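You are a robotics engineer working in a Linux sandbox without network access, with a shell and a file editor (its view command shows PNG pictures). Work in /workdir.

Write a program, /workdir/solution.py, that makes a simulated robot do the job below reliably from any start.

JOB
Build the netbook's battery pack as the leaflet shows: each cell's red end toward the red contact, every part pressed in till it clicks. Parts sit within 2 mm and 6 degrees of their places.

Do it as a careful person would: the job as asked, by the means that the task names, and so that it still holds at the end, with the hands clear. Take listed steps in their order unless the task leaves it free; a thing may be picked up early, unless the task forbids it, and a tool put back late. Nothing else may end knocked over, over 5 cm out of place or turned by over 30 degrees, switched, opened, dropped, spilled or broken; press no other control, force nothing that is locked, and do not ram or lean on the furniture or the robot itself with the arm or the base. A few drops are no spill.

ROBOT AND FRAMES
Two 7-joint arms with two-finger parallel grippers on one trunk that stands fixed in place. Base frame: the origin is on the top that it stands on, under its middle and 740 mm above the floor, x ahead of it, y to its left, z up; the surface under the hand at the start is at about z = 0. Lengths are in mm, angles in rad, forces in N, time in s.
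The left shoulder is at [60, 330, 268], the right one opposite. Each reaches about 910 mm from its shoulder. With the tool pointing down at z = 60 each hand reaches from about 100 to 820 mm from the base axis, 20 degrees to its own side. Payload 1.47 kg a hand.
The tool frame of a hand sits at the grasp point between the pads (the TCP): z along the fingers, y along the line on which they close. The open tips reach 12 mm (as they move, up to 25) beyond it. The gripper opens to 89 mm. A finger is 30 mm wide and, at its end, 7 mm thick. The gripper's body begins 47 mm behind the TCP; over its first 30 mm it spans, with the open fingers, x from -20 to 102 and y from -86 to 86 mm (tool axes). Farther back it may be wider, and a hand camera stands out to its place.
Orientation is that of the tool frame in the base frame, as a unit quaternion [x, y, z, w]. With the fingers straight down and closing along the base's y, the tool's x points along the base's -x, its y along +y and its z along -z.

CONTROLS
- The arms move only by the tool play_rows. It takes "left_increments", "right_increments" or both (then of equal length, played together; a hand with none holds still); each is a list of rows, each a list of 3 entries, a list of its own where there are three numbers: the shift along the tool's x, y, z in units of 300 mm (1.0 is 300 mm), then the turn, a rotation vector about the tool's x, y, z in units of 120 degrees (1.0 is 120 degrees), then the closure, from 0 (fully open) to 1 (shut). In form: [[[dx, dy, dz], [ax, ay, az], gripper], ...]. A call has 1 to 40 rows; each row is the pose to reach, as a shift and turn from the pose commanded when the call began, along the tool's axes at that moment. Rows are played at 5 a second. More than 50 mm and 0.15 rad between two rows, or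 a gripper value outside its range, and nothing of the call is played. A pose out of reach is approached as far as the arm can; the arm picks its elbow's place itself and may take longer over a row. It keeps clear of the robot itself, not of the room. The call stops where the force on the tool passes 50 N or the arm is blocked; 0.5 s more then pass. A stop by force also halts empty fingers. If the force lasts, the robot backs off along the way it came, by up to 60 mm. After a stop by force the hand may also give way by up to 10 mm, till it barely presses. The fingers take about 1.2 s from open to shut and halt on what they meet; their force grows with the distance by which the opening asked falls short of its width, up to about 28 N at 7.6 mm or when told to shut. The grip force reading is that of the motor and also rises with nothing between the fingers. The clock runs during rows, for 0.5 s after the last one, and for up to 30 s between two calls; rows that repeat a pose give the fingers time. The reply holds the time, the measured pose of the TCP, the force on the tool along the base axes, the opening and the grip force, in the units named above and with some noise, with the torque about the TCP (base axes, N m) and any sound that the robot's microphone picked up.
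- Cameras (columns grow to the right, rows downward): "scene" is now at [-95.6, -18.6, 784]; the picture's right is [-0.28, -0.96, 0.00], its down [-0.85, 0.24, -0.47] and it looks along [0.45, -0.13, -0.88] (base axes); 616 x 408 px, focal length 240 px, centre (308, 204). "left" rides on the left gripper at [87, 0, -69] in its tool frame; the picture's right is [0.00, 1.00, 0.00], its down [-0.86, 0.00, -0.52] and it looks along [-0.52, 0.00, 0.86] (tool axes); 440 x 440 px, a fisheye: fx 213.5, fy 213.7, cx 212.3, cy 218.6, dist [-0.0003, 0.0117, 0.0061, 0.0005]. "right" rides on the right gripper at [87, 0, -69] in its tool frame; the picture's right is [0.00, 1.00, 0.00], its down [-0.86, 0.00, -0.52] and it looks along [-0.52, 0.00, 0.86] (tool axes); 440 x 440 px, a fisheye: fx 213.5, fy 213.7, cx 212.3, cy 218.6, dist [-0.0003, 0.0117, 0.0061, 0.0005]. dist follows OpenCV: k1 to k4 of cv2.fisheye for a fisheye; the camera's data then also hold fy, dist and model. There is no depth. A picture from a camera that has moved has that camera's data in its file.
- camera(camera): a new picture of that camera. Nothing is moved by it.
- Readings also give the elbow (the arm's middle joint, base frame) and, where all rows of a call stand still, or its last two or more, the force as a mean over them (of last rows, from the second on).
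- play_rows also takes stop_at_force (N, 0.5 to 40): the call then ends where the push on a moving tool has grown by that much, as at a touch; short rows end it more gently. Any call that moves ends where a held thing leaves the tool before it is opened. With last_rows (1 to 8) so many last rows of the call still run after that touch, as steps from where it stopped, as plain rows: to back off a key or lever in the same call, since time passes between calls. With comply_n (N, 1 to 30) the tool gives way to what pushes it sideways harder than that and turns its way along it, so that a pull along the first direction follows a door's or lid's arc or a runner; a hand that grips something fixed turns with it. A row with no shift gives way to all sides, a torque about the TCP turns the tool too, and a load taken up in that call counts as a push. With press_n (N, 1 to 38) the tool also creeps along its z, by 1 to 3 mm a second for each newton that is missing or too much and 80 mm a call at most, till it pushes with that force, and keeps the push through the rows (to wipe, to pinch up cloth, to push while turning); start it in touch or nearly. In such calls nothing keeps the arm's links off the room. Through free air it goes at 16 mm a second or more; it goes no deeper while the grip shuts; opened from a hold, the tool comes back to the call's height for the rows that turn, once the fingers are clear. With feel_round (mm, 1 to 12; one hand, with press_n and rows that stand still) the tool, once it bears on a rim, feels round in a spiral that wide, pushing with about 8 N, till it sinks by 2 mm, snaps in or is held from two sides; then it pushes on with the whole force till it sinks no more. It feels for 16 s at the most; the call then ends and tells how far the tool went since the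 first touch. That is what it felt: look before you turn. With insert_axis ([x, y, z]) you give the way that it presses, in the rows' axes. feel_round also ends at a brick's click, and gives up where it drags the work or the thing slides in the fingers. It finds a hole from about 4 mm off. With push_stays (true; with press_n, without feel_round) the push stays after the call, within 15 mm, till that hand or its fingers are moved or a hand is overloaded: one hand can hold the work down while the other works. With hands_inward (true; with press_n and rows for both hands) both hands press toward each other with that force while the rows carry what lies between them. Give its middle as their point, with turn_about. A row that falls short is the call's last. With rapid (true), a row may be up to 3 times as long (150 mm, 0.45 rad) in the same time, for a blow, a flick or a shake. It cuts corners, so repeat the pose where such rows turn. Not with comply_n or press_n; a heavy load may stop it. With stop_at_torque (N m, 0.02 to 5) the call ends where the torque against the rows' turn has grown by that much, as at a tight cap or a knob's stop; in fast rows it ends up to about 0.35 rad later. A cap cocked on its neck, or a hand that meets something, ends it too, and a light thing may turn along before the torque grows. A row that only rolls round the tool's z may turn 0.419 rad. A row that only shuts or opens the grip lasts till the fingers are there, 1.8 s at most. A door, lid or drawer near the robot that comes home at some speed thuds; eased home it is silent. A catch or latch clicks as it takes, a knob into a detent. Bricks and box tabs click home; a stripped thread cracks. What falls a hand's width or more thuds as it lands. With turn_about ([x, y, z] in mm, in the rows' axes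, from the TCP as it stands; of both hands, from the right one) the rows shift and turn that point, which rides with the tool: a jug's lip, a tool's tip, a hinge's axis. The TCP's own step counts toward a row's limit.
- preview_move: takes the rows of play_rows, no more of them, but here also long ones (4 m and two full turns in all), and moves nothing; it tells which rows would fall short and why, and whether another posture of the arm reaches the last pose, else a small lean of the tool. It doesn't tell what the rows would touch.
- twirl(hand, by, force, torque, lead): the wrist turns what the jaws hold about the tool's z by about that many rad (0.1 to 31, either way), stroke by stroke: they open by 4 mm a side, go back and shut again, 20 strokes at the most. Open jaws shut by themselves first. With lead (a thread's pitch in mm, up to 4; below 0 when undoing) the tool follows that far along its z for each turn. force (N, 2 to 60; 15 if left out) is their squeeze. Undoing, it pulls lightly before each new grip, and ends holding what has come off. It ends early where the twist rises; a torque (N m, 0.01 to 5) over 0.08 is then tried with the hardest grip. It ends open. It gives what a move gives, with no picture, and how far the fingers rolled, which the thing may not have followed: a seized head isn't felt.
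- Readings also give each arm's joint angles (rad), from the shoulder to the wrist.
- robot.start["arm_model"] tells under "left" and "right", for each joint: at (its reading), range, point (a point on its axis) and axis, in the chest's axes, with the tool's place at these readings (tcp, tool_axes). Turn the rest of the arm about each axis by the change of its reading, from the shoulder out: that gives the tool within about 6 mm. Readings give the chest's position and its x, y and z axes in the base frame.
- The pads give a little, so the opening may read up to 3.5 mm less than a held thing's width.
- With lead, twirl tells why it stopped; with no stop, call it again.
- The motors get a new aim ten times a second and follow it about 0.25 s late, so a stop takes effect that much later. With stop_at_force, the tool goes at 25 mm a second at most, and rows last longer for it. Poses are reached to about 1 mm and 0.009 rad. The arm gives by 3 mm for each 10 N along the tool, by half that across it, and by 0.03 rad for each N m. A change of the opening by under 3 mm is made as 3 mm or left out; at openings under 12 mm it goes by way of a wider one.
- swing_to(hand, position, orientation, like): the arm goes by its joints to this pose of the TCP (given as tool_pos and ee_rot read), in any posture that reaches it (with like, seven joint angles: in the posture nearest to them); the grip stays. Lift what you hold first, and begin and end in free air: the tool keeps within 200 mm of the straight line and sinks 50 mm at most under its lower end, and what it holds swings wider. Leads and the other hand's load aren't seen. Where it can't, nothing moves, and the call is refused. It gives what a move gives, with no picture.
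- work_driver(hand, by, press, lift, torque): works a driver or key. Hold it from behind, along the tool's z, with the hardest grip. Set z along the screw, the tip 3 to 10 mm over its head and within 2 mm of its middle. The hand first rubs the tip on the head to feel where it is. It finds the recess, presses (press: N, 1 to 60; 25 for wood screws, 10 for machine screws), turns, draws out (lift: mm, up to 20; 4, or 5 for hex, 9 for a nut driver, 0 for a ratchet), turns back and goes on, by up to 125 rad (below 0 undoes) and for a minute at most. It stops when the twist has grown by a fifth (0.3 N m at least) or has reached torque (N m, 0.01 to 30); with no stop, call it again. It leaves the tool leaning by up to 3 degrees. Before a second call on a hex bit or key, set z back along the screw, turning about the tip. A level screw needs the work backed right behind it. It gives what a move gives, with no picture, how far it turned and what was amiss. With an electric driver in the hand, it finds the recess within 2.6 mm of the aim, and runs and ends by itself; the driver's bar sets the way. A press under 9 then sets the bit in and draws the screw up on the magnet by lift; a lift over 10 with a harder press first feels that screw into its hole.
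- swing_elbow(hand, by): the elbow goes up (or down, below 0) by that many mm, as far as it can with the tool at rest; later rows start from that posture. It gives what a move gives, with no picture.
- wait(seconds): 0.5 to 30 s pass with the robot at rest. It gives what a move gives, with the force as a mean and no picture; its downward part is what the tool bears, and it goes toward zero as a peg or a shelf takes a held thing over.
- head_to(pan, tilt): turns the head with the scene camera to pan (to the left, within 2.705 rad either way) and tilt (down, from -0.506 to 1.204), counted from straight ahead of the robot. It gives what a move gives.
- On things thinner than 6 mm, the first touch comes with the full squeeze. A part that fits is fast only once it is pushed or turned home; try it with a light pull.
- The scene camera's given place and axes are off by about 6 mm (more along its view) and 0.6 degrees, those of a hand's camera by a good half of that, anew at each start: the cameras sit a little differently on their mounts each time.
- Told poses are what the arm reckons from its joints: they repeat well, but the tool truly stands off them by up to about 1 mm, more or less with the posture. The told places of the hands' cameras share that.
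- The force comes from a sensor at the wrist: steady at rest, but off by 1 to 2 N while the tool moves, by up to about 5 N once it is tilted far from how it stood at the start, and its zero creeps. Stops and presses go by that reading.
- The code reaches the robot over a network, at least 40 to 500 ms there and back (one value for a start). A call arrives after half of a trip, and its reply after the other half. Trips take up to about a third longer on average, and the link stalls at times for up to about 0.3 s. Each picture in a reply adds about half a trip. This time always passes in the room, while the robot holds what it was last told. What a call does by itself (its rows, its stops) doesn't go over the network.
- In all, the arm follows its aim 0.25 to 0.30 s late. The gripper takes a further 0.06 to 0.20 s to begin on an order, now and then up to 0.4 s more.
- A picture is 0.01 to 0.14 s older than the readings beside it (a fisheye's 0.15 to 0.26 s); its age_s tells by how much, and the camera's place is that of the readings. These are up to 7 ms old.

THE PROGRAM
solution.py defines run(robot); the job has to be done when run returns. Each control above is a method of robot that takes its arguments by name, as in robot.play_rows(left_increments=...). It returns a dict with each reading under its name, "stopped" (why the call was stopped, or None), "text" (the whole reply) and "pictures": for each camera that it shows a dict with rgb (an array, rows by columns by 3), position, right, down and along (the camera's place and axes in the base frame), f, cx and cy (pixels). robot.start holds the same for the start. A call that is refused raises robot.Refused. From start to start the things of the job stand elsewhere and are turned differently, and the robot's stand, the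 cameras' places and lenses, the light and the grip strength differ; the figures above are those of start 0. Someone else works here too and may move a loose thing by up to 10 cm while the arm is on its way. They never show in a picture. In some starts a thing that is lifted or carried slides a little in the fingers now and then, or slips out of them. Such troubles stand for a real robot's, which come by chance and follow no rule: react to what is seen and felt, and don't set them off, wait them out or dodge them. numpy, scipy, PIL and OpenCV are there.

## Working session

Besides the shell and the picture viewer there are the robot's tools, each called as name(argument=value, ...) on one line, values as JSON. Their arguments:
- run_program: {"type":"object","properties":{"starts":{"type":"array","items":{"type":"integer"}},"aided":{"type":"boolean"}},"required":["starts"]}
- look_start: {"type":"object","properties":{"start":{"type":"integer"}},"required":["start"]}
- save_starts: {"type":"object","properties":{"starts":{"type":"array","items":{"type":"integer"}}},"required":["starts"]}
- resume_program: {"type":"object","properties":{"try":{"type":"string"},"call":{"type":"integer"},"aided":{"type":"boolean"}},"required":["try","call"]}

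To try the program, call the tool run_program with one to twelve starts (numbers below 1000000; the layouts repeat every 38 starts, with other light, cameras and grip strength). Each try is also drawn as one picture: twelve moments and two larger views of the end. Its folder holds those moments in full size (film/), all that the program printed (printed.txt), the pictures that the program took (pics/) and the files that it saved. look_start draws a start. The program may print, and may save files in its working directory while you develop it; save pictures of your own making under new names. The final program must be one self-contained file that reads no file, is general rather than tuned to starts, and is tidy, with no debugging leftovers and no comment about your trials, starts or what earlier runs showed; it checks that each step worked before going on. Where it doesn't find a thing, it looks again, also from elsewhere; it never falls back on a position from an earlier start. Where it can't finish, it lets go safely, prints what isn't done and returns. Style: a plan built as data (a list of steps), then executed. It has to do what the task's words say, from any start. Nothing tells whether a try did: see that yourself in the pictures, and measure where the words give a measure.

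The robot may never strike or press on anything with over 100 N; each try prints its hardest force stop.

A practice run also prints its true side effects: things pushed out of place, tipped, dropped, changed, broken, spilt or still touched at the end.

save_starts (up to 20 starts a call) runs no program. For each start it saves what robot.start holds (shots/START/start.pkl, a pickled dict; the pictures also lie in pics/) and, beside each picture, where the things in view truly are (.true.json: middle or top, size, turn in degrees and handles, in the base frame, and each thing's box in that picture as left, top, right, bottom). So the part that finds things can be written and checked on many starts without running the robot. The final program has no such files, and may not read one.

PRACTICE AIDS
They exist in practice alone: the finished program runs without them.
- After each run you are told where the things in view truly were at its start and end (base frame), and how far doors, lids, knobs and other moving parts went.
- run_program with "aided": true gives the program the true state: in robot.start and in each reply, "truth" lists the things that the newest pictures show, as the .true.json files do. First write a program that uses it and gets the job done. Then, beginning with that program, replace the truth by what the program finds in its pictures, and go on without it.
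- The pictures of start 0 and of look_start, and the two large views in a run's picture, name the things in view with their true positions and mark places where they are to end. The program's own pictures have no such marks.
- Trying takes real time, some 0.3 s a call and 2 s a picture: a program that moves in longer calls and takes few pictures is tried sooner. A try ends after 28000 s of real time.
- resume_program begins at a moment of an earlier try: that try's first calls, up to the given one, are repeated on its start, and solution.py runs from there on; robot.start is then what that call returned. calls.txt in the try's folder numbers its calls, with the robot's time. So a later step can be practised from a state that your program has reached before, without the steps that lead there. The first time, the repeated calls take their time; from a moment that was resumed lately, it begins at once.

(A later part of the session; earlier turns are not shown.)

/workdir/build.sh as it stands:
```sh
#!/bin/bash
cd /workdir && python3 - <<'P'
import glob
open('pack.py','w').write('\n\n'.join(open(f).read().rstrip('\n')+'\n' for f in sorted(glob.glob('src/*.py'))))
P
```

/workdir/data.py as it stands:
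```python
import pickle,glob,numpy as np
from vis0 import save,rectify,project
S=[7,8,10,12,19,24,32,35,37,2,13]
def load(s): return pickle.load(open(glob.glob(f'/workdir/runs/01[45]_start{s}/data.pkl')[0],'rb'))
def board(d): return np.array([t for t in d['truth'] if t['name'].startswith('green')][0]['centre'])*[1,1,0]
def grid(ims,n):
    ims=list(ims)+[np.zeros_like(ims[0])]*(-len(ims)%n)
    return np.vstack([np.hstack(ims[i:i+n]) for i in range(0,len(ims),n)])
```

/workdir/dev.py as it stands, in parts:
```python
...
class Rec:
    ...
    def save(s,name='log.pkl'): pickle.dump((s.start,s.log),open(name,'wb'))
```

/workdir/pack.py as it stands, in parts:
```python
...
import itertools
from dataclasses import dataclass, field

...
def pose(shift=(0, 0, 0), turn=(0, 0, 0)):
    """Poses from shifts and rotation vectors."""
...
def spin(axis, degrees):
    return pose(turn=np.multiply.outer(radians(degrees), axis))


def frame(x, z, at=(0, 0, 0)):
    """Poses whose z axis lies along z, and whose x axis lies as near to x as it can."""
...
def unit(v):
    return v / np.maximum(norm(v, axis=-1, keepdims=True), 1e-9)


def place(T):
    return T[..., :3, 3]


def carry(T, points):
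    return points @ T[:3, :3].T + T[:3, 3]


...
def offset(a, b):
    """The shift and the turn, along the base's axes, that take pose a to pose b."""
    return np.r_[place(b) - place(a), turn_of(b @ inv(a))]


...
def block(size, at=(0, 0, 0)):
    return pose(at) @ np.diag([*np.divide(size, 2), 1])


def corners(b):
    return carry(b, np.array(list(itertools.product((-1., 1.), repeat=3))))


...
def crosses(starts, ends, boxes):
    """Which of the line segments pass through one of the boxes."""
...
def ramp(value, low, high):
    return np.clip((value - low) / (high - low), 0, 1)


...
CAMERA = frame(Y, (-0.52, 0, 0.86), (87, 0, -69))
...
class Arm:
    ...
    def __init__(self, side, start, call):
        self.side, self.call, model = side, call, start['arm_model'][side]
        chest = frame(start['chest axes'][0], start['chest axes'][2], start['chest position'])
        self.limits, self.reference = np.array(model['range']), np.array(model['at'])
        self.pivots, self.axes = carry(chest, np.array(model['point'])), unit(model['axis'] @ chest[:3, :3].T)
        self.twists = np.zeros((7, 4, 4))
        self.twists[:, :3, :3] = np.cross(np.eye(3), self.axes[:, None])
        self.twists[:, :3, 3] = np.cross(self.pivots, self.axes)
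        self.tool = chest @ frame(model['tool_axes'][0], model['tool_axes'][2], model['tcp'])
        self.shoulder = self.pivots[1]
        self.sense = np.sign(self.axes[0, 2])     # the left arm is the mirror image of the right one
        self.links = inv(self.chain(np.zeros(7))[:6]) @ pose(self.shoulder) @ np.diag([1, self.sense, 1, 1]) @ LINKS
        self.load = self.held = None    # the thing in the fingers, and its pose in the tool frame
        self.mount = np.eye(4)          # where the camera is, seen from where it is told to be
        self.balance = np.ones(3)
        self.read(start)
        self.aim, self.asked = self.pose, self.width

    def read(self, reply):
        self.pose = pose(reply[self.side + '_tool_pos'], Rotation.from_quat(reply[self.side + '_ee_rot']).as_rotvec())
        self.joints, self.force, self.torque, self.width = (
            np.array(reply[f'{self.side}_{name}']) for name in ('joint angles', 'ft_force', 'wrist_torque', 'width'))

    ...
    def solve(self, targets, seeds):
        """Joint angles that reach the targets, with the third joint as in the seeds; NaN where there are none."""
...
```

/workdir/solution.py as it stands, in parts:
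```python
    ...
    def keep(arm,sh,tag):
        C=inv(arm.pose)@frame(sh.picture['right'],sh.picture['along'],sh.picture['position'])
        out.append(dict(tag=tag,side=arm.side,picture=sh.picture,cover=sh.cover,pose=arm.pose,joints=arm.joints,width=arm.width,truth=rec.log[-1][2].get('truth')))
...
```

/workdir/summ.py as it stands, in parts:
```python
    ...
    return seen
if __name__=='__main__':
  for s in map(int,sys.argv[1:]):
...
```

View /tmp/b.png

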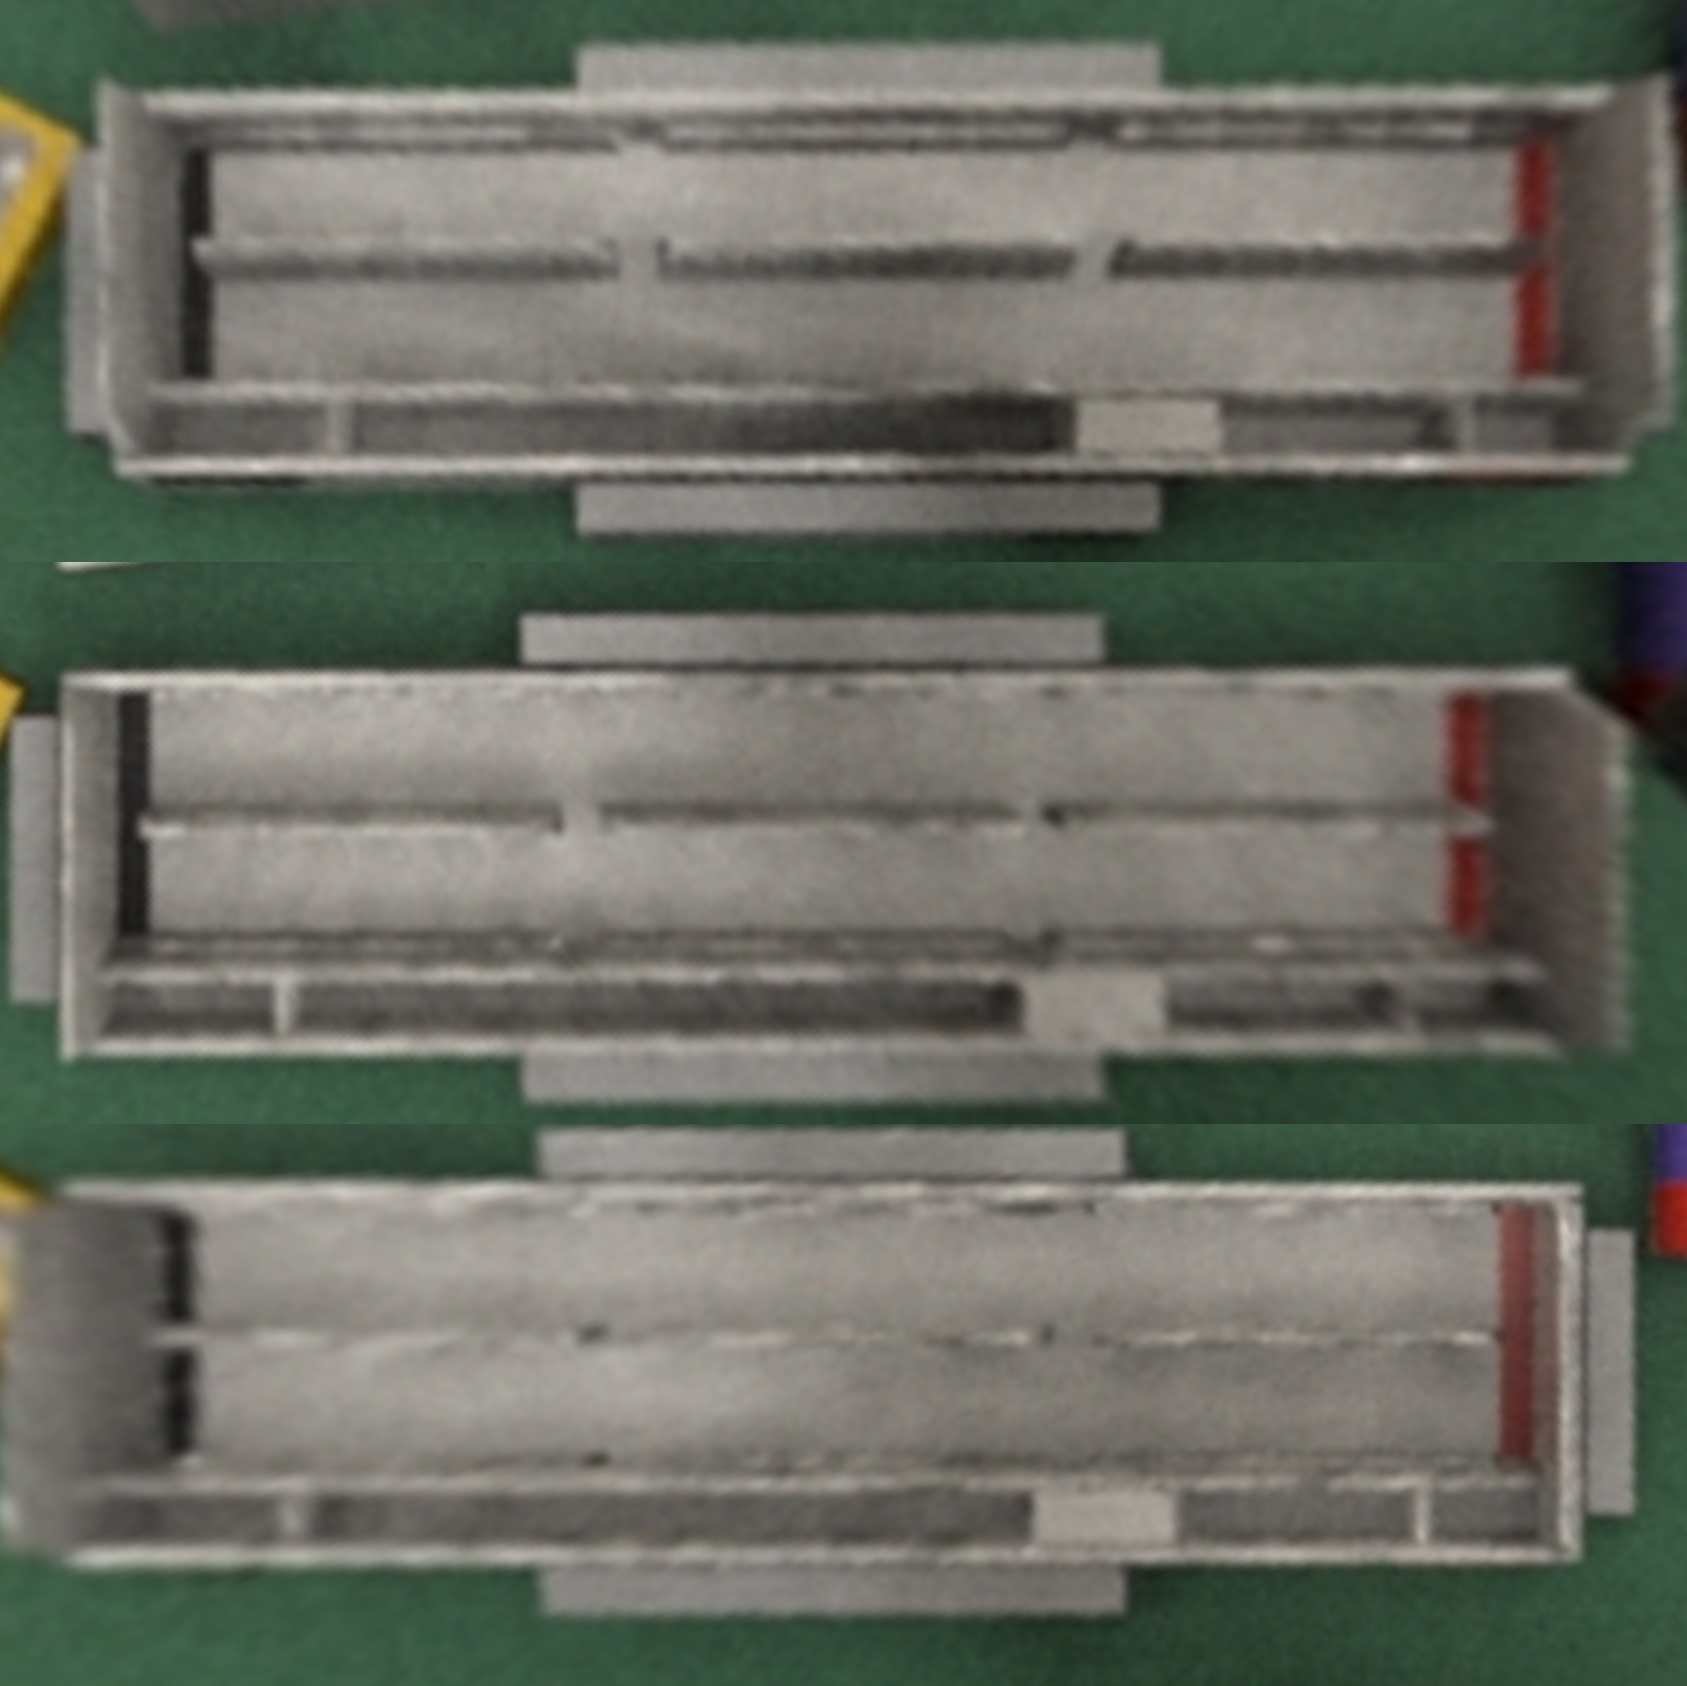

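```bash
cd /workdir && cat > src/20_things.py <<'E'
# ------------------------------------------------------------------------------------ things

@dataclass(eq=False)
class Kind:
    """A kind of part. Its x axis runs along it, y goes through its faces, and z is up once it is seated."""
    name: str
    size: tuple
    colour: str

    @property
    def box(self):
        return block(self.size)


@dataclass(eq=False)
class Thing:
    kind: Kind
    pose: np.ndarray

    @property
    def box(self):
        return self.pose @ self.kind.box


BOARD_TOP = 12.
HOLDERS = np.array([block((47, 14, 8), (75, y, 16)) for y in (170, 220, 270, 320)]
                   + [block((14, 116, 8), (-15, 245, 16)), block((14, 40, 8), (-90, 245, 16))]
                   + [block((22, 45, 8), (x, y, 16)) for x in (84, 9, -66) for y in (-195, -305)])
NEST = np.array([box(-10 + s * 30, -10 + s * 38, -45, 45, 12, 20) for s in (1, -1)]
                + [box(-32, 12, s * 117, s * 125, 12, 20) for s in (1, -1)])
ROOM = np.array([box(-900, 900, -1500, 1500, -100, 0), box(-150, 150, -380, 380, 0, BOARD_TOP),
                 pose((165, 0, 0)) @ spin(Y, 20) @ box(0, 100, -290, 290, 0, 290),     # the leaflet
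                 box(380, 500, -1500, 1500, 0, 1500), box(-900, 900, 628, 700, 0, 1500),  # the walls
                 box(-900, 900, -900, -630, 0, 280)])                                  # the next bench
POLE = box(-130, 55, -55, 55, 0, 900)
SHELL = np.array([box(-29, 29, -116, 116, 12, 23)] + [box(-29, 29, s * 110.5, s * 116, 12, 34) for s in (1, -1)])


class Bench:
    def __init__(self):
        self.board = self.shell = None
        self.things = []

    def boxes(self, but=()):
        loose = [t.box for t in self.things if t not in but]
        return np.array([*self.board @ ROOM, *self.board @ HOLDERS, *self.board @ NEST, *self.shell @ SHELL, POLE, *loose])

    def parking(self, arm):
        return frame(X, -Z, carry(self.board, np.array([50, np.sign(arm.shoulder[1]) * 370, 230])))
E
cat > src/30_vision.py <<'E'
# ------------------------------------------------------------------------------------ seeing

MAT = np.array([60., 95., 72.])
COLOURS = {     # how like each colour a pixel is, from its warmth, its greenness and its lightness
    'green': lambda warm, green, light: ramp(green, 0.03, 0.1) * ramp(warm, 0.15, 0.05),
    'grey': lambda warm, green, light: ramp(green, 0.11, 0.04) * ramp(green, -0.08, -0.03) * ramp(abs(warm), 0.2, 0.1),
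    'black': lambda warm, green, light: ramp(green, 0.11, 0.05) * ramp(light, 110, 45),
    'red': lambda warm, green, light: ramp(warm, 0.12, 0.3) * ramp(green, -0.04, -0.12),
    'yellow': lambda warm, green, light: ramp(warm, 0.1, 0.25) * ramp(green, 0, 0.05),
    'blue': lambda warm, green, light: ramp(warm, -0.12, -0.28) * ramp(green, -0.14, -0.09),
    'purple': lambda warm, green, light: ramp(warm, -0.02, -0.12) * ramp(green, -0.05, -0.11),
    'cell': lambda warm, green, light: ramp(green, 0, -0.11),
    'circuit': lambda warm, green, light: (ramp(green - 0.7 * warm, 0.155, 0.125) * ramp(green, 0.04, 0.075)
                                           * ramp(warm, 0.1, 0.05)),
}


@dataclass(eq=False)
class Guess:
    """A pose known only roughly, to within `slack` (mm along, then degrees about its own axes).

    If it is the pose of something that can be seen, `shape` holds the corners of its convex pieces."""
    pose: np.ndarray
    slack: tuple
    shape: tuple = ()
    colour: str = None


class Shot:
    """A picture, and the place from which it was taken."""

    def __init__(self, picture, told, mount, cover):
        self.picture, self.told, self.mount, self.cover = picture, told, mount, cover
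        self.wobble = Guess(np.eye(4), (0.4, 0.4, 0.4, 0.1, 0.1, 0.1))
        rgb = picture['rgb'].astype(np.float32)
        red, green, blue = rgb.transpose(2, 0, 1)
        mat = rgb[(green > 1.25 * red) & (green > 1.1 * blue) & (green > 30)]
        self.rgb = rgb * (MAT / np.median(mat, 0) if len(mat) > 1000 else 1).astype(np.float32)
        red, green, blue = cv2.GaussianBlur(self.rgb, (0, 0), 0.6).transpose(2, 0, 1)
        total = red + green + blue + 6
        self.tones = (red - blue) / total, (green - (red + blue) / 2) / total, total / 3
        self.maps = {}

    @property
    def camera(self):
        return self.told @ self.mount.pose @ self.wobble.pose

    def likeness(self, colour):
        if colour not in self.maps:
            self.maps[colour] = COLOURS[colour](*self.tones).astype(np.float32)
        return self.maps[colour]

    def project(self, points):
        lens, local = self.picture, carry(inv(self.camera), points)
        if 'dist' in lens:
            angle = np.arctan2(norm(local[..., :2], axis=-1), local[..., 2])[..., None]
            flat = unit(local[..., :2]) * angle * np.polyval([*lens['dist'][::-1], 1], angle ** 2)
        else:
            flat = local[..., :2] / np.maximum(local[..., 2:], 1)
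        return flat * (lens['f'], lens.get('fy', lens['f'])) + (lens['cx'], lens['cy'])

    def sees(self, points, cover=()):
        pixels, size = self.project(points), np.array(self.rgb.shape[1::-1])
        seen = ((pixels > 5) & (pixels < size - 6)).all(-1)
        if 'dist' in self.picture:
            seen &= norm(pixels - size / 2, axis=-1) < 0.5 * size[0]
        seen[seen] = ~crosses(points[seen], place(self.camera), np.array([*self.cover, *cover]))
        return seen

    @staticmethod
    def sample(image, pixels):
        return cv2.remap(image, pixels.astype(np.float32), None, cv2.INTER_LINEAR, borderMode=cv2.BORDER_REPLICATE)

    def outline(self, body, cover):
        """Points on the visible outline of a body, and for each the direction that leads out of it."""
        eye, points, normals, cones = place(self.camera), [], [], []
        for piece in body.shape:
            vertices = np.vstack([carry(body.pose, piece), eye])
            hull = ConvexHull(vertices)
            facing = (hull.simplices == len(piece)).any(1)
            cones.append(hull.equations[facing])
            for (a, b, _), plane in zip(vertices[np.sort(hull.simplices[facing])], cones[-1]):
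                count = int(min(norm(b - a) / 2, 40)) + 1
                points.append(a + np.outer((np.arange(count) + 0.5) / count, b - a))
                normals.append(np.tile(plane[:3], (count, 1)))
        points, normals = np.vstack(points), np.vstack(normals)
        beside = points + 1.5 * normals
        free = self.sees(beside, cover) & self.sees(points + unit(eye - points), cover)
        for cone in cones:
            free &= (beside @ cone[:, :3].T + cone[:, 3]).max(1) > 0
        return points[free], normals[free]

    def edges(self, colour, points, normals, reach):
        """How far (mm) outward of each point the colour ends, how clear that edge is, and a pixel's size there."""
        pixels = self.project(points)
        way = self.project(points + normals) - pixels
        grain = 1 / norm(way, axis=1)
        span = int(2 * (reach / np.median(grain) + 1))
        steps = np.arange(-span - 6, span + 7) / 2
        line = pixels[:, None] + unit(way)[:, None] * steps[:, None]
        like, rgb = self.sample(self.likeness(colour), line), self.sample(self.rgb, line)
        fall = cv2.filter2D(like, -1, np.array([[1, 1, 1, 1, 1, 0, 0, 0, -1, -1, -1, -1, -1]]) / 5)[:, 6:-6]
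        change = norm(cv2.filter2D(rgb, -1, np.array([[1, 2, 2, 0, -2, -2, -1]]) / 5), axis=-1)[:, 6:-6]
        steps, rows = steps[6:-6], np.arange(len(points))
        score = np.maximum(fall, 0) * np.sqrt(change) * np.exp(-(2 * steps / span) ** 2)
        near = abs(steps - steps[score.argmax(1), None]) <= 1.5
        peak = np.maximum(change * near - 0.7 * (change * near).max(1, keepdims=True), 0) + 1e-6 * near
        return peak @ steps / peak.sum(1) * grain, np.maximum(fall[rows, score.argmax(1)], 0), grain


def adjust(bodies, shots, cover, reaches=(5, 3, 1.5, 1, 1), lenses=()):
    """Moves the bodies and the `lenses` till the outlines lie on the edges in the pictures."""
    guesses = [*bodies, *lenses]
    slots = {guess: slice(6 * i, 6 * i + 6) for i, guess in enumerate(guesses)}
    stiffness = np.concatenate([np.r_[g.slack[:3], radians(g.slack[3:])] for g in guesses]) ** -2.
    first = [guess.pose for guess in guesses]
    for reach in reaches:
        matrix = np.diag(stiffness)
        pull = stiffness * np.concatenate([offset(np.eye(4), inv(g.pose) @ f) for g, f in zip(guesses, first)])
        for body, shot in itertools.product(bodies, shots):
            points, normals = shot.outline(body, cover)
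            if len(points) < 3:
                continue
            miss, clear, grain = shot.edges(body.colour, points, normals, reach)
            rates = np.zeros((len(points), len(pull)))
            for guess, at in ((body, body.pose), (shot.mount, shot.camera), (shot.wobble, shot.camera)):
                if guess in slots:
                    way = normals @ at[:3, :3] * (1 if guess is body else -1)
                    rates[:, slots[guess]] = np.hstack([way, np.cross(carry(inv(at), points), way)])
            weights = clear ** 2 / grain ** 2 / (1 + (miss / (0.4 * reach * np.maximum(1, grain))) ** 2)
            matrix += rates.T * weights @ rates
            pull += rates.T * weights @ miss
        step = np.linalg.solve(matrix, pull)
        for guess, slot in slots.items():
            guess.pose = guess.pose @ pose(*step[slot].reshape(2, 3))
E
sed -i 's/^from dataclasses import dataclass, field/from dataclasses import dataclass/' src/10_geometry.py
./build.sh
cat > vd.py <<'E'
"vision dev helpers"
from pack import *
from data import *
np.set_printoptions(suppress=True,linewidth=200,precision=2)
def toldcam(p):
    M=np.array([p['right'],p['down'],p['along']],float).T; u,_,v=np.linalg.svd(M); T=pose(p['position']); T[:3,:3]=u@v; return T
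def mk(d,bytool=True):
    mounts={s:Guess(np.eye(4),(3,3,3,.5,.5,.5)) for s in('left','right')}; shots=[]
    for s in d['shots']:
        sh=Shot(s['picture'],s['pose']@CAMERA if bytool else toldcam(s['picture']),mounts[s['side']],s['cover']); sh.tag=s['tag']; sh.side=s['side']; sh.raw=s; shots.append(sh)
    return mounts,shots
def overlay(sh,bodies,cover=(),k=3,centre=None,r=None,reach=1.5,size=None,base=None):
    if centre is None: o=np.zeros(2); W=sh.rgb.shape[1]*k; H=sh.rgb.shape[0]*k
    else:
        c=sh.project(np.array(centre,float)); o=c-r; k=size/(2*r); W=H=size
    M=np.array([[k,0,-o[0]*k],[0,k,-o[1]*k]],float)
    src=np.clip(sh.rgb*1.2,0,255).astype(np.uint8) if base is None else np.dstack([np.uint8(255*sh.likeness(base))]*3)
    im=cv2.warpAffine(src,M,(W,H),flags=cv2.INTER_CUBIC)
    for b in bodies:
        P,N=sh.outline(b,cover)
        if len(P)<3: continue
        miss,clear,grain=sh.edges(b.colour,P,N,reach)
        for p,q,c in zip((sh.project(P)-o)*k,(sh.project(P+N*miss[:,None])-o)*k,clear):
            if c>.3: cv2.line(im,tuple(np.int32(p*16)),tuple(np.int32(q*16)),(255,0,255),1,cv2.LINE_AA,4)
            cv2.circle(im,tuple(np.int32(p*16)),12,(0,255,255) if c>.3 else (255,60,0),-1,cv2.LINE_AA,4)
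    return im
E
cat > c1.py <<'E'
from vd import *
import time,sys
d=load(int(sys.argv[1])); mounts,shots=mk(d); shots=shots[:10]
B=pose(board(d))
fix=Guess(B,(3,3,.01,.01,.01,.5),[corners(b) for b in [*pose((-10,0,0))@SHELL,*NEST,*HOLDERS]],'grey')
t=time.time()
adjust([fix],shots,(),(6,4,3,2),list(mounts.values()))
adjust([fix],shots,(),(1.5,1,1),list(mounts.values())+[s.wobble for s in shots])
print(time.time()-t,offset(B,fix.pose))
for m in mounts.values(): print(offset(np.eye(4),m.pose)*[1,1,1,1e3,1e3,1e3])
for s in shots: print(s.tag,offset(np.eye(4),s.wobble.pose)*[1,1,1,1e3,1e3,1e3])
save('/tmp/a.png',grid([overlay(shots[i],[fix],k=3)[:760] for i in (0,2)],1))
E
python3 c1.py 7
```

```text
1.4177320003509521 [ 0.08 -0.42  0.    0.   -0.   -0.  ]
[-0.61 -2.43  6.78 -3.96  6.01  2.63]
[  1.85  -3.06  -5.61 -12.13  -1.04   1.21]
survey330 [-0.16  0.31  0.14 -1.94 -0.76 -0.71]
survey110 [ 0.13  0.22 -0.16 -0.71  0.13  0.41]
cal-2.1 [-0.21 -0.16  0.08  1.48 -0.15  0.72]
cal0 [ 0.4  -0.14  0.18  0.17  0.38  0.42]
cal2.1 [-0.15 -0.21 -0.25  1.16  0.36 -0.87]
survey330 [ 0.08 -0.02  0.22 -0.63  1.04 -0.36]
survey110 [ 0.1   0.2   0.27 -0.42  0.96  0.01]
cal-2.1 [ 0.22 -0.22 -0.08  1.85 -1.34  0.94]
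cal0 [-0.23  0.17 -0.1  -0.92  0.72 -1.73]
cal2.1 [-0.18 -0.13 -0.32  0.27 -1.34  1.16]
```

View /tmp/a.png

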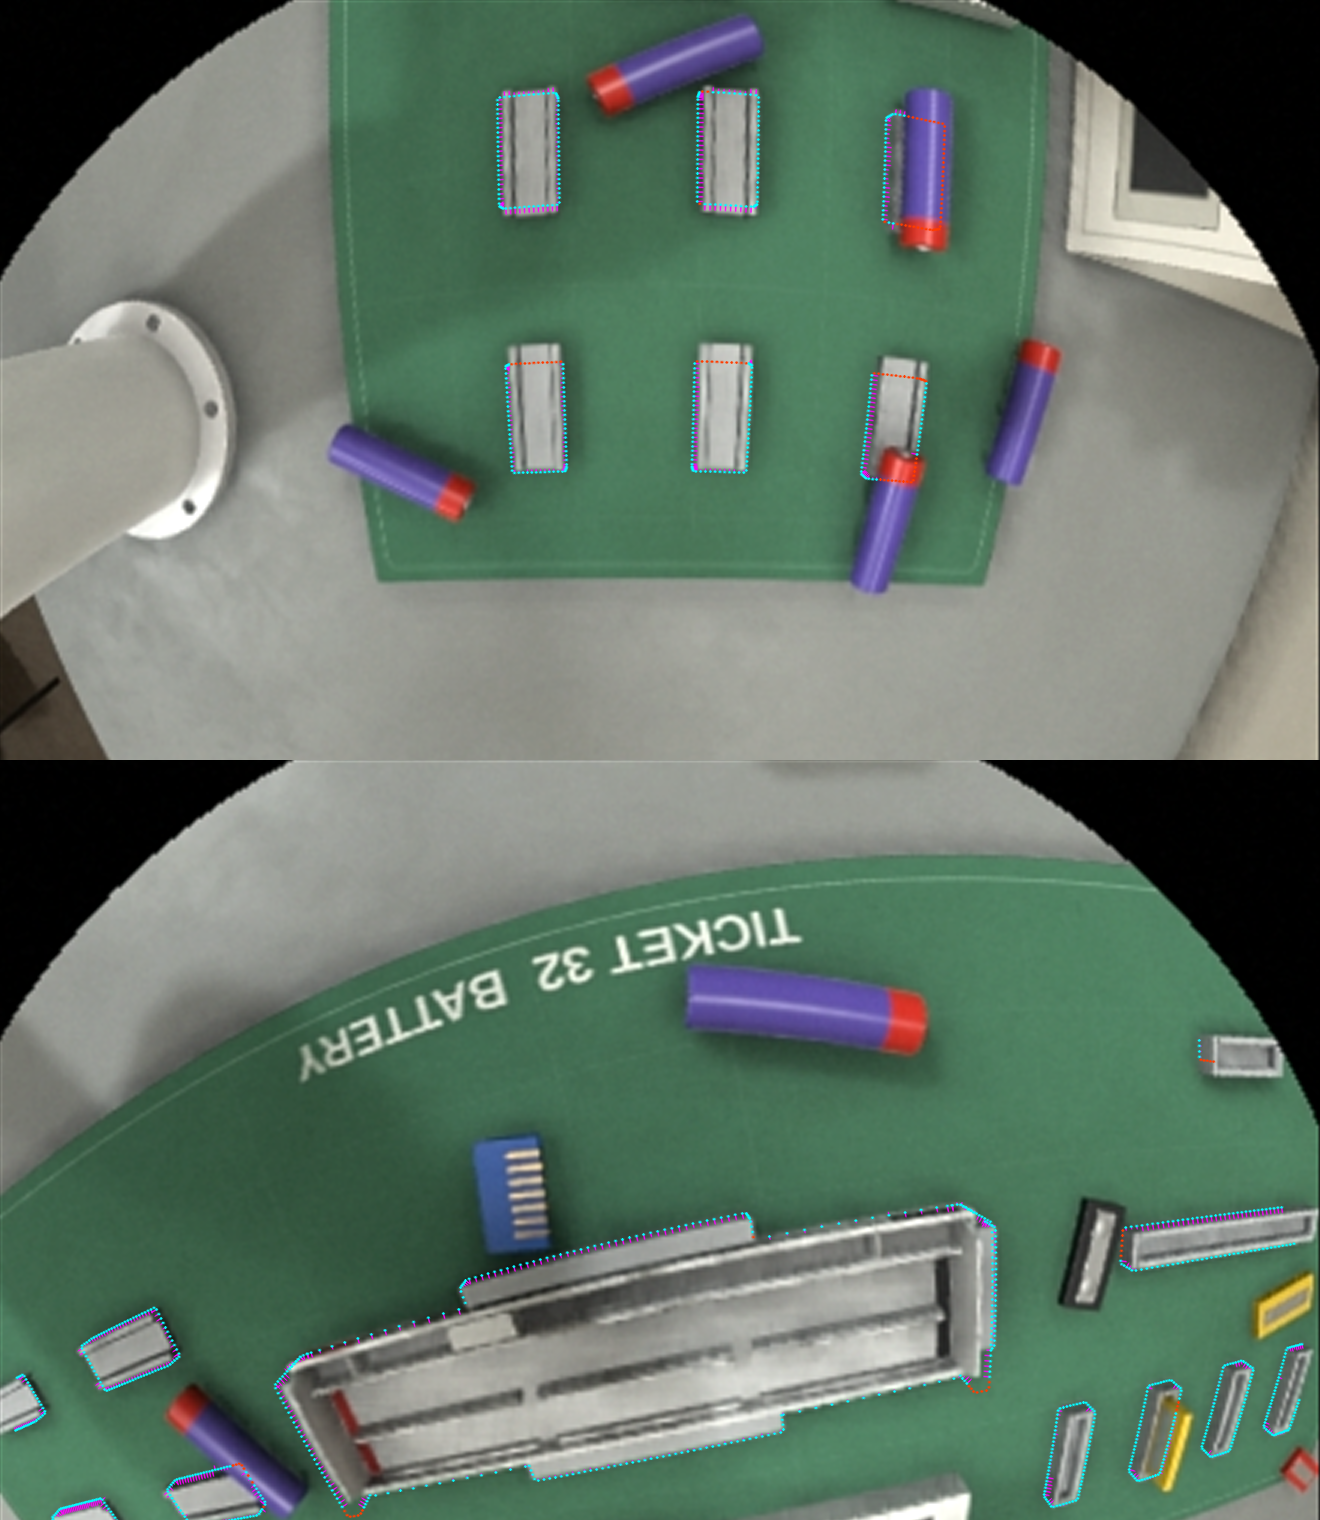

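```bash
cd /workdir && cat > c2.py <<'E'
"joint fit of the fixture's dimensions"
from vd import *
import sys,time
par=dict(sx=29,sy=116,sz=23,ex=27,ey0=110.5,ey1=113.5,ez=34,nx0=30,nx1=38,nly=46,nz=20,ny0=117,ny1=125,nlx=23,
  cx=75,cl=23.5,cw=6,cz=20,cy=170,cd=50,px=-15,pw=7,pl=58,py=245,pz=20,bx=-90,bw=7,bl=20,by=245,bz=20,kx=84,kd=75,kw=11,kl=25,ky0=-195,ky1=-300,kz=20,Bx=150,By=380,Bz=12)
fixed=dict(ey0=.01,nx0=.01,ny0=.01,Bz=.01,sy=.3,sx=.3,Bx=.3,By=.3)
def shapes(p):
    g=type('p',(),p); S=pose((-10,0,0))
    grey=[S@box(-g.sx,g.sx,-g.sy,g.sy,12,g.sz)]+[S@box(-g.ex,g.ex,s*g.ey0,s*g.ey1,12,g.ez) for s in(1,-1)]
    grey+=[S@box(s*g.nx0,s*g.nx1,-g.nly,g.nly,12,g.nz) for s in(1,-1)]+[S@box(-g.nlx,g.nlx,s*g.ny0,s*g.ny1,12,g.nz) for s in(1,-1)]
    bb=lambda x,y,a,b,z:box(x-a,x+a,y-b,y+b,12,z)
    grey+=[bb(g.cx,g.cy+i*g.cd,g.cl,g.cw,g.cz) for i in range(4)]+[bb(g.px,g.py,g.pw,g.pl,g.pz),bb(g.bx,g.by,g.bw,g.bl,g.bz)]
    grey+=[bb(g.kx-i*g.kd,y,g.kw,g.kl,g.kz) for i in range(3) for y in(g.ky0,g.ky1)]
    return np.array(grey),np.array([box(-g.Bx,g.Bx,-g.By,g.By,g.Bz-.1,g.Bz)])
if __name__=='__main__':
  bytool=int(sys.argv[1]); sets=[]
  for s in S:
    d=load(s); mounts,shots=mk(d,bytool); shots=shots[:10]; B=pose(board(d))
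    fix=Guess(B,(3,3,.01,.01,.01,.5),[corners(b) for b in shapes(par)[0]],'grey')
    adjust([fix],shots,(),(6,4,3),list(mounts.values()))
    cover=[pose(t['centre'])@spin(Z,t['yaw'])@block((240,64,16)) for t in d['truth'] if 'lid' in t['name']]
    sets.append((s,fix,mounts,shots,B,cover))
  names=list(par); p0=dict(par); n=len(names)
  for reach in (4,3,2,1.5,1,1,1):
    base=shapes(par); dB=[[b-a for a,b in zip(base,shapes({**par,k:par[k]+1}))] for k in names]
    Hg=np.diag([fixed.get(k,5.)**-2 for k in names]); gg=Hg@np.array([p0[k]-par[k] for k in names]); keep=[]; res=[[],[]]
    for s,fix,mounts,shots,B,cover in sets:
        G=[fix,*mounts.values(),*[x.wobble for x in shots]]; sl={g:slice(n+6*i,n+6*i+6) for i,g in enumerate(G)}; N=n+6*len(G)
        st=np.r_[np.zeros(n),np.concatenate([np.r_[g.slack[:3],radians(g.slack[3:])] for g in G])**-2.]
        H=np.diag(st); g_=st*np.r_[np.zeros(n),np.concatenate([offset(np.eye(4),inv(g.pose)@(B if g is fix else np.eye(4))) for g in G])]
        for k,col in enumerate(('grey','green')):
          body=Guess(fix.pose,0,[corners(b) for b in base[k]],col)
          for sh in shots:
            P,M=sh.outline(body,cover)
            if len(P)<3: continue
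            miss,clear,grain=sh.edges(col,P,M,reach); J=np.zeros((len(P),N))
            L=carry(inv(fix.pose),P); loc=np.einsum('mij,pj->pmi',inv(base[k]),np.c_[L,np.ones(len(L))]); which=abs(abs(loc[...,:3]).max(-1)-1).argmin(1); loc=loc[np.arange(len(P)),which]
            for j in range(n): J[:,j]=(np.einsum('pij,pj->pi',dB[j][k][which],loc)[:,:3]*(M@fix.pose[:3,:3])).sum(1)
            for g,at in((fix,fix.pose),(sh.mount,sh.camera),(sh.wobble,sh.camera)):
                way=M@at[:3,:3]*(1 if g is fix else -1); J[:,sl[g]]=np.hstack([way,np.cross(carry(inv(at),P),way)])
            w=clear**2/grain**2/(1+(miss/(.4*reach*np.maximum(1,grain)))**2); H+=J.T*w@J; g_+=J.T*w@miss; res[k]+=list((miss/grain)[clear>.5])
        K=inv(H[n:,n:]); Hg+=H[:n,:n]-H[:n,n:]@K@H[n:,:n]; gg+=g_[:n]-H[:n,n:]@K@g_[n:]; keep.append((G,K,H,g_))
    dp=np.linalg.solve(Hg,gg)
    for k,v in zip(names,dp): par[k]+=v
    for G,K,H,g_ in keep:
        st=K@(g_[n:]-H[n:,:n]@dp)
        for g,v in zip(G,st.reshape(-1,6)): g.pose=g.pose@pose(v[:3],v[3:])
    print(reach,[(np.median(r).round(2),(1.48*np.median(np.abs(r))).round(2)) for r in res])
  print({k:round(float(v),2) for k,v in par.items()})
  sc=[1,1,1,1e3,1e3,1e3]
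  for s,fix,mounts,shots,B,cover in sets: print(s,(offset(B,fix.pose)*sc)[[0,1,5]],*[offset(np.eye(4),m.pose)*sc for m in mounts.values()])
  print('wobble',np.std([offset(np.eye(4),x.wobble.pose)*sc for t in sets for x in t[3]],0))
  pickle.dump((par,{s:(fix.pose,{k:m.pose for k,m in mounts.items()}) for s,fix,mounts,*_ in sets}),open(f'cal{bytool}.pkl','wb'))
E
export OMP_NUM_THREADS=1 OPENBLAS_NUM_THREADS=1; (python3 c2.py 1 > /tmp/o1 2>&1 &) ; python3 c2.py 0 > /tmp/o0 2>&1; sleep 5; cat /tmp/o1 /tmp/o0
```

```text
4 [(np.float64(-0.42), np.float64(0.94)), (np.float64(-0.4), np.float64(0.72))]
3 [(np.float64(-0.01), np.float64(0.47)), (np.float64(-0.18), np.float64(0.53))]
2 [(np.float64(0.0), np.float64(0.44)), (np.float64(-0.17), np.float64(0.58))]
1.5 [(np.float64(-0.0), np.float64(0.42)), (np.float64(-0.15), np.float64(0.6))]
1 [(np.float64(-0.02), np.float64(0.41)), (np.float64(-0.16), np.float64(0.61))]
1 [(np.float64(-0.01), np.float64(0.39)), (np.float64(-0.19), np.float64(0.64))]
1 [(np.float64(-0.02), np.float64(0.39)), (np.float64(-0.21), np.float64(0.67))]
{'sx': 29.1, 'sy': 116.22, 'sz': 20.03, 'ex': 24.99, 'ey0': 110.5, 'ey1': 114.12, 'ez': 29.81, 'nx0': 30.0, 'nx1': 37.57, 'nly': 44.96, 'nz': 17.63, 'ny0': 117.0, 'ny1': 124.88, 'nlx': 21.89, 'cx': 75.12, 'cl': 23.43, 'cw': 6.09, 'cz': 19.1, 'cy': 169.95, 'cd': 50.01, 'px': -15.1, 'pw': 7.05, 'pl': 58.46, 'py': 245.21, 'pz': 18.36, 'bx': -85.43, 'bw': 6.7, 'bl': 20.69, 'by': 244.83, 'bz': 18.76, 'kx': 86.01, 'kd': 75.8, 'kw': 10.08, 'kl': 24.96, 'ky0': -195.67, 'ky1': -301.18, 'kz': 16.15, 'Bx': 148.15, 'By': 378.57, 'Bz': 11.99}
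7 [ 0.22 -0.36 -1.95] [-0.19 -4.75  8.88 -8.59  4.31  1.3 ] [  1.31  -4.35  -3.07 -11.11   2.6    0.87]
8 [ 0.12  0.1  -0.12] [ 3.9  -0.38 15.12 -4.08 -0.5  -0.4 ] [  0.65  -0.16  10.18 -10.22   0.19   0.53]
10 [0.15 0.11 1.37] [-0.2   2.72  1.27 -2.79  1.31  0.18] [ 0.25 -3.37  4.82 -1.44 -3.81  4.37]
12 [-0.15  0.07  1.66] [ 1.62  0.53 11.15 -5.14  6.38  3.07] [ 2.81 -3.25  8.47 -7.91  4.36 -4.51]
19 [-0.02  0.1  -0.93] [-2.32 -0.78 -0.58 -3.79 -4.25 -2.33] [ 0.52  0.81  5.74 -1.86  6.68 -0.61]
24 [ 0.01  0.27 -0.34] [-1.09 -3.6   0.98 -0.05  5.37  8.53] [ 1.13  1.44  2.1  -3.71 -7.22  0.73]
32 [0.1  0.21 0.5 ] [ 0.08 -5.82 -4.42 -6.88 -1.51  0.89] [ 3.89 -2.91 10.41 -0.22  4.46  2.83]
35 [ 0.1   0.49 -0.77] [-1.05 -1.98  0.37 -4.04  2.43 -1.22] [ 1.04  2.74  2.89 -3.87  4.68  2.35]
37 [-0.26  0.18  0.82] [-2.55 -1.42 -3.15 -6.71 -6.7  -2.61] [-2.8  -2.26  0.56 -1.74  0.04  2.95]
2 [-0.18 -0.   -0.07] [  1.34   0.31  -1.05 -12.52   7.07   2.66] [ 1.76 -5.04  5.39 -5.84 -2.03 -3.44]
13 [-0.58  0.16  0.86] [  0.65  -6.83  -3.53 -10.59  -2.35   1.56] [ 1.1  -1.07  4.41 -4.62 -3.09 -3.09]
wobble [0.19 0.18 0.17 0.99 0.71 1.33]
4 [(np.float64(-0.42), np.float64(0.94)), (np.float64(-0.41), np.float64(0.75))]
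3 [(np.float64(-0.01), np.float64(0.47)), (np.float64(-0.18), np.float64(0.53))]
2 [(np.float64(0.0), np.float64(0.45)), (np.float64(-0.16), np.float64(0.58))]
1.5 [(np.float64(-0.01), np.float64(0.43)), (np.float64(-0.15), np.float64(0.59))]
1 [(np.float64(-0.02), np.float64(0.41)), (np.float64(-0.16), np.float64(0.61))]
1 [(np.float64(-0.02), np.float64(0.4)), (np.float64(-0.18), np.float64(0.63))]
1 [(np.float64(-0.02), np.float64(0.39)), (np.float64(-0.2), np.float64(0.66))]
{'sx': 29.1, 'sy': 116.2, 'sz': 20.08, 'ex': 24.98, 'ey0': 110.5, 'ey1': 114.09, 'ez': 29.86, 'nx0': 30.0, 'nx1': 37.57, 'nly': 44.95, 'nz': 17.67, 'ny0': 117.0, 'ny1': 124.86, 'nlx': 21.89, 'cx': 75.1, 'cl': 23.44, 'cw': 6.07, 'cz': 19.13, 'cy': 169.95, 'cd': 50.0, 'px': -15.1, 'pw': 7.05, 'pl': 58.43, 'py': 245.19, 'pz': 18.4, 'bx': -85.43, 'bw': 6.7, 'bl': 20.69, 'by': 244.8, 'bz': 18.72, 'kx': 86.01, 'kd': 75.81, 'kw': 10.08, 'kl': 24.94, 'ky0': -195.66, 'ky1': -301.2, 'kz': 16.19, 'Bx': 148.14, 'By': 378.55, 'Bz': 11.99}
7 [ 0.25 -0.65 -2.72] [-0.09 -5.77 10.09 -9.65  4.82  1.71] [  1.38  -4.51  -3.15 -11.09   2.76   1.15]
8 [0.07 0.38 1.47] [ 3.91 -1.29 16.27 -3.54 -1.41 -0.73] [  0.52  -0.45   9.91 -11.02  -0.04   0.92]
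10 [0.19 0.21 1.33] [-0.22  1.54  2.24 -3.32  0.84  1.5 ] [ 0.4  -3.29  4.69 -1.   -4.78  5.04]
12 [-0.19 -0.39  0.77] [ 1.66 -0.62 12.2  -6.91  6.12  3.6 ] [ 2.86 -3.32  8.15 -8.01  4.64 -3.62]
19 [ 0.28 -0.03 -1.52] [-2.31 -1.75  0.45 -3.52 -4.95 -0.98] [ 0.69  0.58  5.57 -1.46  6.25  0.26]
24 [ 0.02  0.26 -0.49] [-1.11 -4.54  2.19  0.12  5.5   9.1 ] [ 1.31  1.24  2.01 -4.34 -8.06  1.41]
32 [0.2  0.42 1.99] [ 0.18 -6.48 -3.15 -6.03 -1.    0.14] [ 3.86 -3.14 10.2  -1.76  4.43  1.32]
35 [0.47 0.46 1.11] [-1.19 -3.29  1.87 -3.34  3.52 -1.57] [ 0.88  3.44  2.36 -3.78  4.95 -0.19]
37 [-0.26  0.13  0.21] [-2.35 -2.32 -2.08 -6.76 -7.37 -2.87] [-2.64 -2.59  0.41 -2.77  0.38  2.59]
2 [-0.06  0.12  1.85] [  1.23  -0.77   0.37 -12.47   7.39   0.5 ] [ 1.51 -5.11  5.15 -5.27 -0.43 -5.5 ]
13 [ 0.06 -0.23  1.2 ] [  1.3   -8.42  -2.71 -10.59  -4.04   0.7 ] [ 1.29 -1.2   4.12 -4.95 -4.2  -3.65]
wobble [0.23 0.24 0.2  1.22 0.75 1.21]
```

```bash
cd /workdir && python3 - <<'E'
s=open('c2.py').read()
s=s.replace("Bx=150,By=380,Bz=12)","Bx=150,By=380,Bz=12,z0=13,z1=13)").replace("bx=-90","bx=-90").replace("ky1=-300","ky1=-300")
s=s.replace("fixed=dict(ey0=.01,nx0=.01,ny0=.01,Bz=.01,sy=.3,sx=.3,Bx=.3,By=.3)","fixed=dict(ey0=.01,nx0=.01,ny0=.01,nz=.01,sy=.3,sx=.3)")
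s=s.replace(",12,g.sz)",",g.z0,g.sz)").replace(",12,g.ez)",",g.z0,g.ez)").replace(",12,g.nz)",",g.z0,g.nz)").replace("y+b,12,z)","y+b,g.z1,z)")
s=s.replace("bx=-90","bx=-85").replace("kx=84,kd=75","kx=85,kd=75").replace("kz=20","kz=18").replace("ex=27","ex=25").replace("ez=34","ez=32")
open('c2.py','w').write(s)
E
export OMP_NUM_THREADS=1 OPENBLAS_NUM_THREADS=1; python3 c2.py 1 | tail -14
cat > c3.py <<'E'
from vd import *
par,cal=pickle.load(open('cal1.pkl','rb'))
def calibrated(s):
    d=load(s); mounts,shots=mk(d); B,m=cal[s]
    for k in m: mounts[k].pose=m[k]
    return d,B,mounts,shots
if __name__=='__main__':
 for s in S:
  d,B,mounts,shots=calibrated(s); out=[]
  for side in('left','right'):
    sh=[x for x in shots[:10] if x.side==side and x.tag[:3]=='cal']
    u,v=np.meshgrid(np.arange(-135,-105,.4),np.arange(-90,90,.4)); zs=np.arange(7,17,.25); sc=[]
    for z in zs:
        P=carry(B,np.dstack([u,v,u*0+z])); ims=[]
        for x in sh:
            im=x.sample(x.tones[2],x.project(P)); im=cv2.GaussianBlur(im,(0,0),1.5)-cv2.GaussianBlur(im,(0,0),6)
            if z==zs[0]: x.ok=x.sees(P[::5,::5]).repeat(5,0).repeat(5,1)[:u.shape[0],:u.shape[1]]
            ims.append(im*x.ok)
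        sc.append(sum((a*b).sum() for a,b in itertools.combinations(ims,2)))
    out.append(zs[np.argmax(sc)])
  print(s,out)
E
python3 c3.py
```

```text
1 [(np.float64(-0.01), np.float64(0.23)), (np.float64(-0.01), np.float64(0.26))]
{'sx': 29.25, 'sy': 116.04, 'sz': 23.01, 'ex': 24.46, 'ey0': 110.5, 'ey1': 113.68, 'ez': 33.11, 'nx0': 30.0, 'nx1': 37.69, 'nly': 45.13, 'nz': 20.0, 'ny0': 117.0, 'ny1': 124.74, 'nlx': 22.11, 'cx': 74.97, 'cl': 23.69, 'cw': 6.41, 'cz': 21.02, 'cy': 169.93, 'cd': 49.94, 'px': -15.02, 'pw': 7.24, 'pl': 58.68, 'py': 244.94, 'pz': 20.58, 'bx': -85.13, 'bw': 7.1, 'bl': 20.78, 'by': 244.72, 'bz': 20.77, 'kx': 85.39, 'kd': 75.34, 'kw': 10.28, 'kl': 25.71, 'ky0': -194.55, 'ky1': -299.28, 'kz': 19.69, 'Bx': 150.03, 'By': 379.68, 'Bz': 11.44, 'z0': 20.62, 'z1': 18.48}
7 [ 0.05 -0.48 -1.71] [ 0.12 -2.33  6.69 -4.64  3.43  1.13] [ 1.46 -1.6  -5.37 -6.14  1.83 -0.06]
8 [-0.03 -0.18 -0.07] [ 4.16  2.04 12.91  0.19 -1.34 -0.56] [ 0.74  2.36  7.94 -5.91 -0.32 -0.09]
10 [ 0.09 -0.13 -0.05] [-0.19  4.79 -0.89  0.6   0.61  1.49] [ 0.31 -0.29  2.81  2.52 -4.06  5.58]
12 [-0.16 -0.12 -0.06] [ 1.64  2.64  9.03 -1.59  5.25  4.73] [ 2.96 -0.51  5.99 -3.37  2.97 -3.84]
19 [-0.18 -0.1  -0.74] [-2.11  1.47 -2.8  -0.83 -4.67 -2.41] [ 0.52  3.19  3.41  1.53  6.53 -1.26]
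24 [-0.1  -0.01 -0.09] [-0.89 -1.41 -1.1   3.21  4.98  8.43] [ 1.19  3.41 -0.42 -2.2  -7.54  0.  ]
32 [ 0.   -0.04  0.33] [ 0.33 -3.23 -6.58 -2.46 -2.36  0.95] [ 4.03 -0.11  8.12  5.12  3.6   2.19]
35 [-0.04  0.28 -0.95] [-1.05  0.44 -1.72 -0.18  2.5  -0.75] [ 1.16  5.24  0.52 -0.1   3.88  1.87]
37 [-0.39  0.02  0.6 ] [-2.44  0.97 -5.33 -3.   -6.99 -2.5 ] [-2.62  0.29 -1.76  2.58 -1.    2.52]
2 [-0.29 -0.1  -0.25] [ 1.69  2.73 -3.28 -8.98  5.74  2.46] [ 1.87 -2.16  3.13  0.15 -2.8  -4.09]
13 [-0.32  0.01  0.53] [ 0.32 -4.09 -5.37 -5.03 -0.54  3.01] [ 0.98  1.11  2.17 -2.36 -3.11 -2.58]
wobble [0.16 0.13 0.18 0.69 0.77 0.85]
7 [np.float64(12.25), np.float64(12.75)]
8 [np.float64(12.0), np.float64(12.25)]
10 [np.float64(12.0), np.float64(13.0)]
12 [np.float64(12.75), np.float64(12.25)]
19 [np.float64(12.75), np.float64(12.75)]
24 [np.float64(12.5), np.float64(12.25)]
32 [np.float64(12.25), np.float64(12.75)]
35 [np.float64(12.75), np.float64(12.25)]
37 [np.float64(12.5), np.float64(12.25)]
2 [np.float64(12.0), np.float64(12.75)]
13 [np.float64(13.25), np.float64(12.25)]
```

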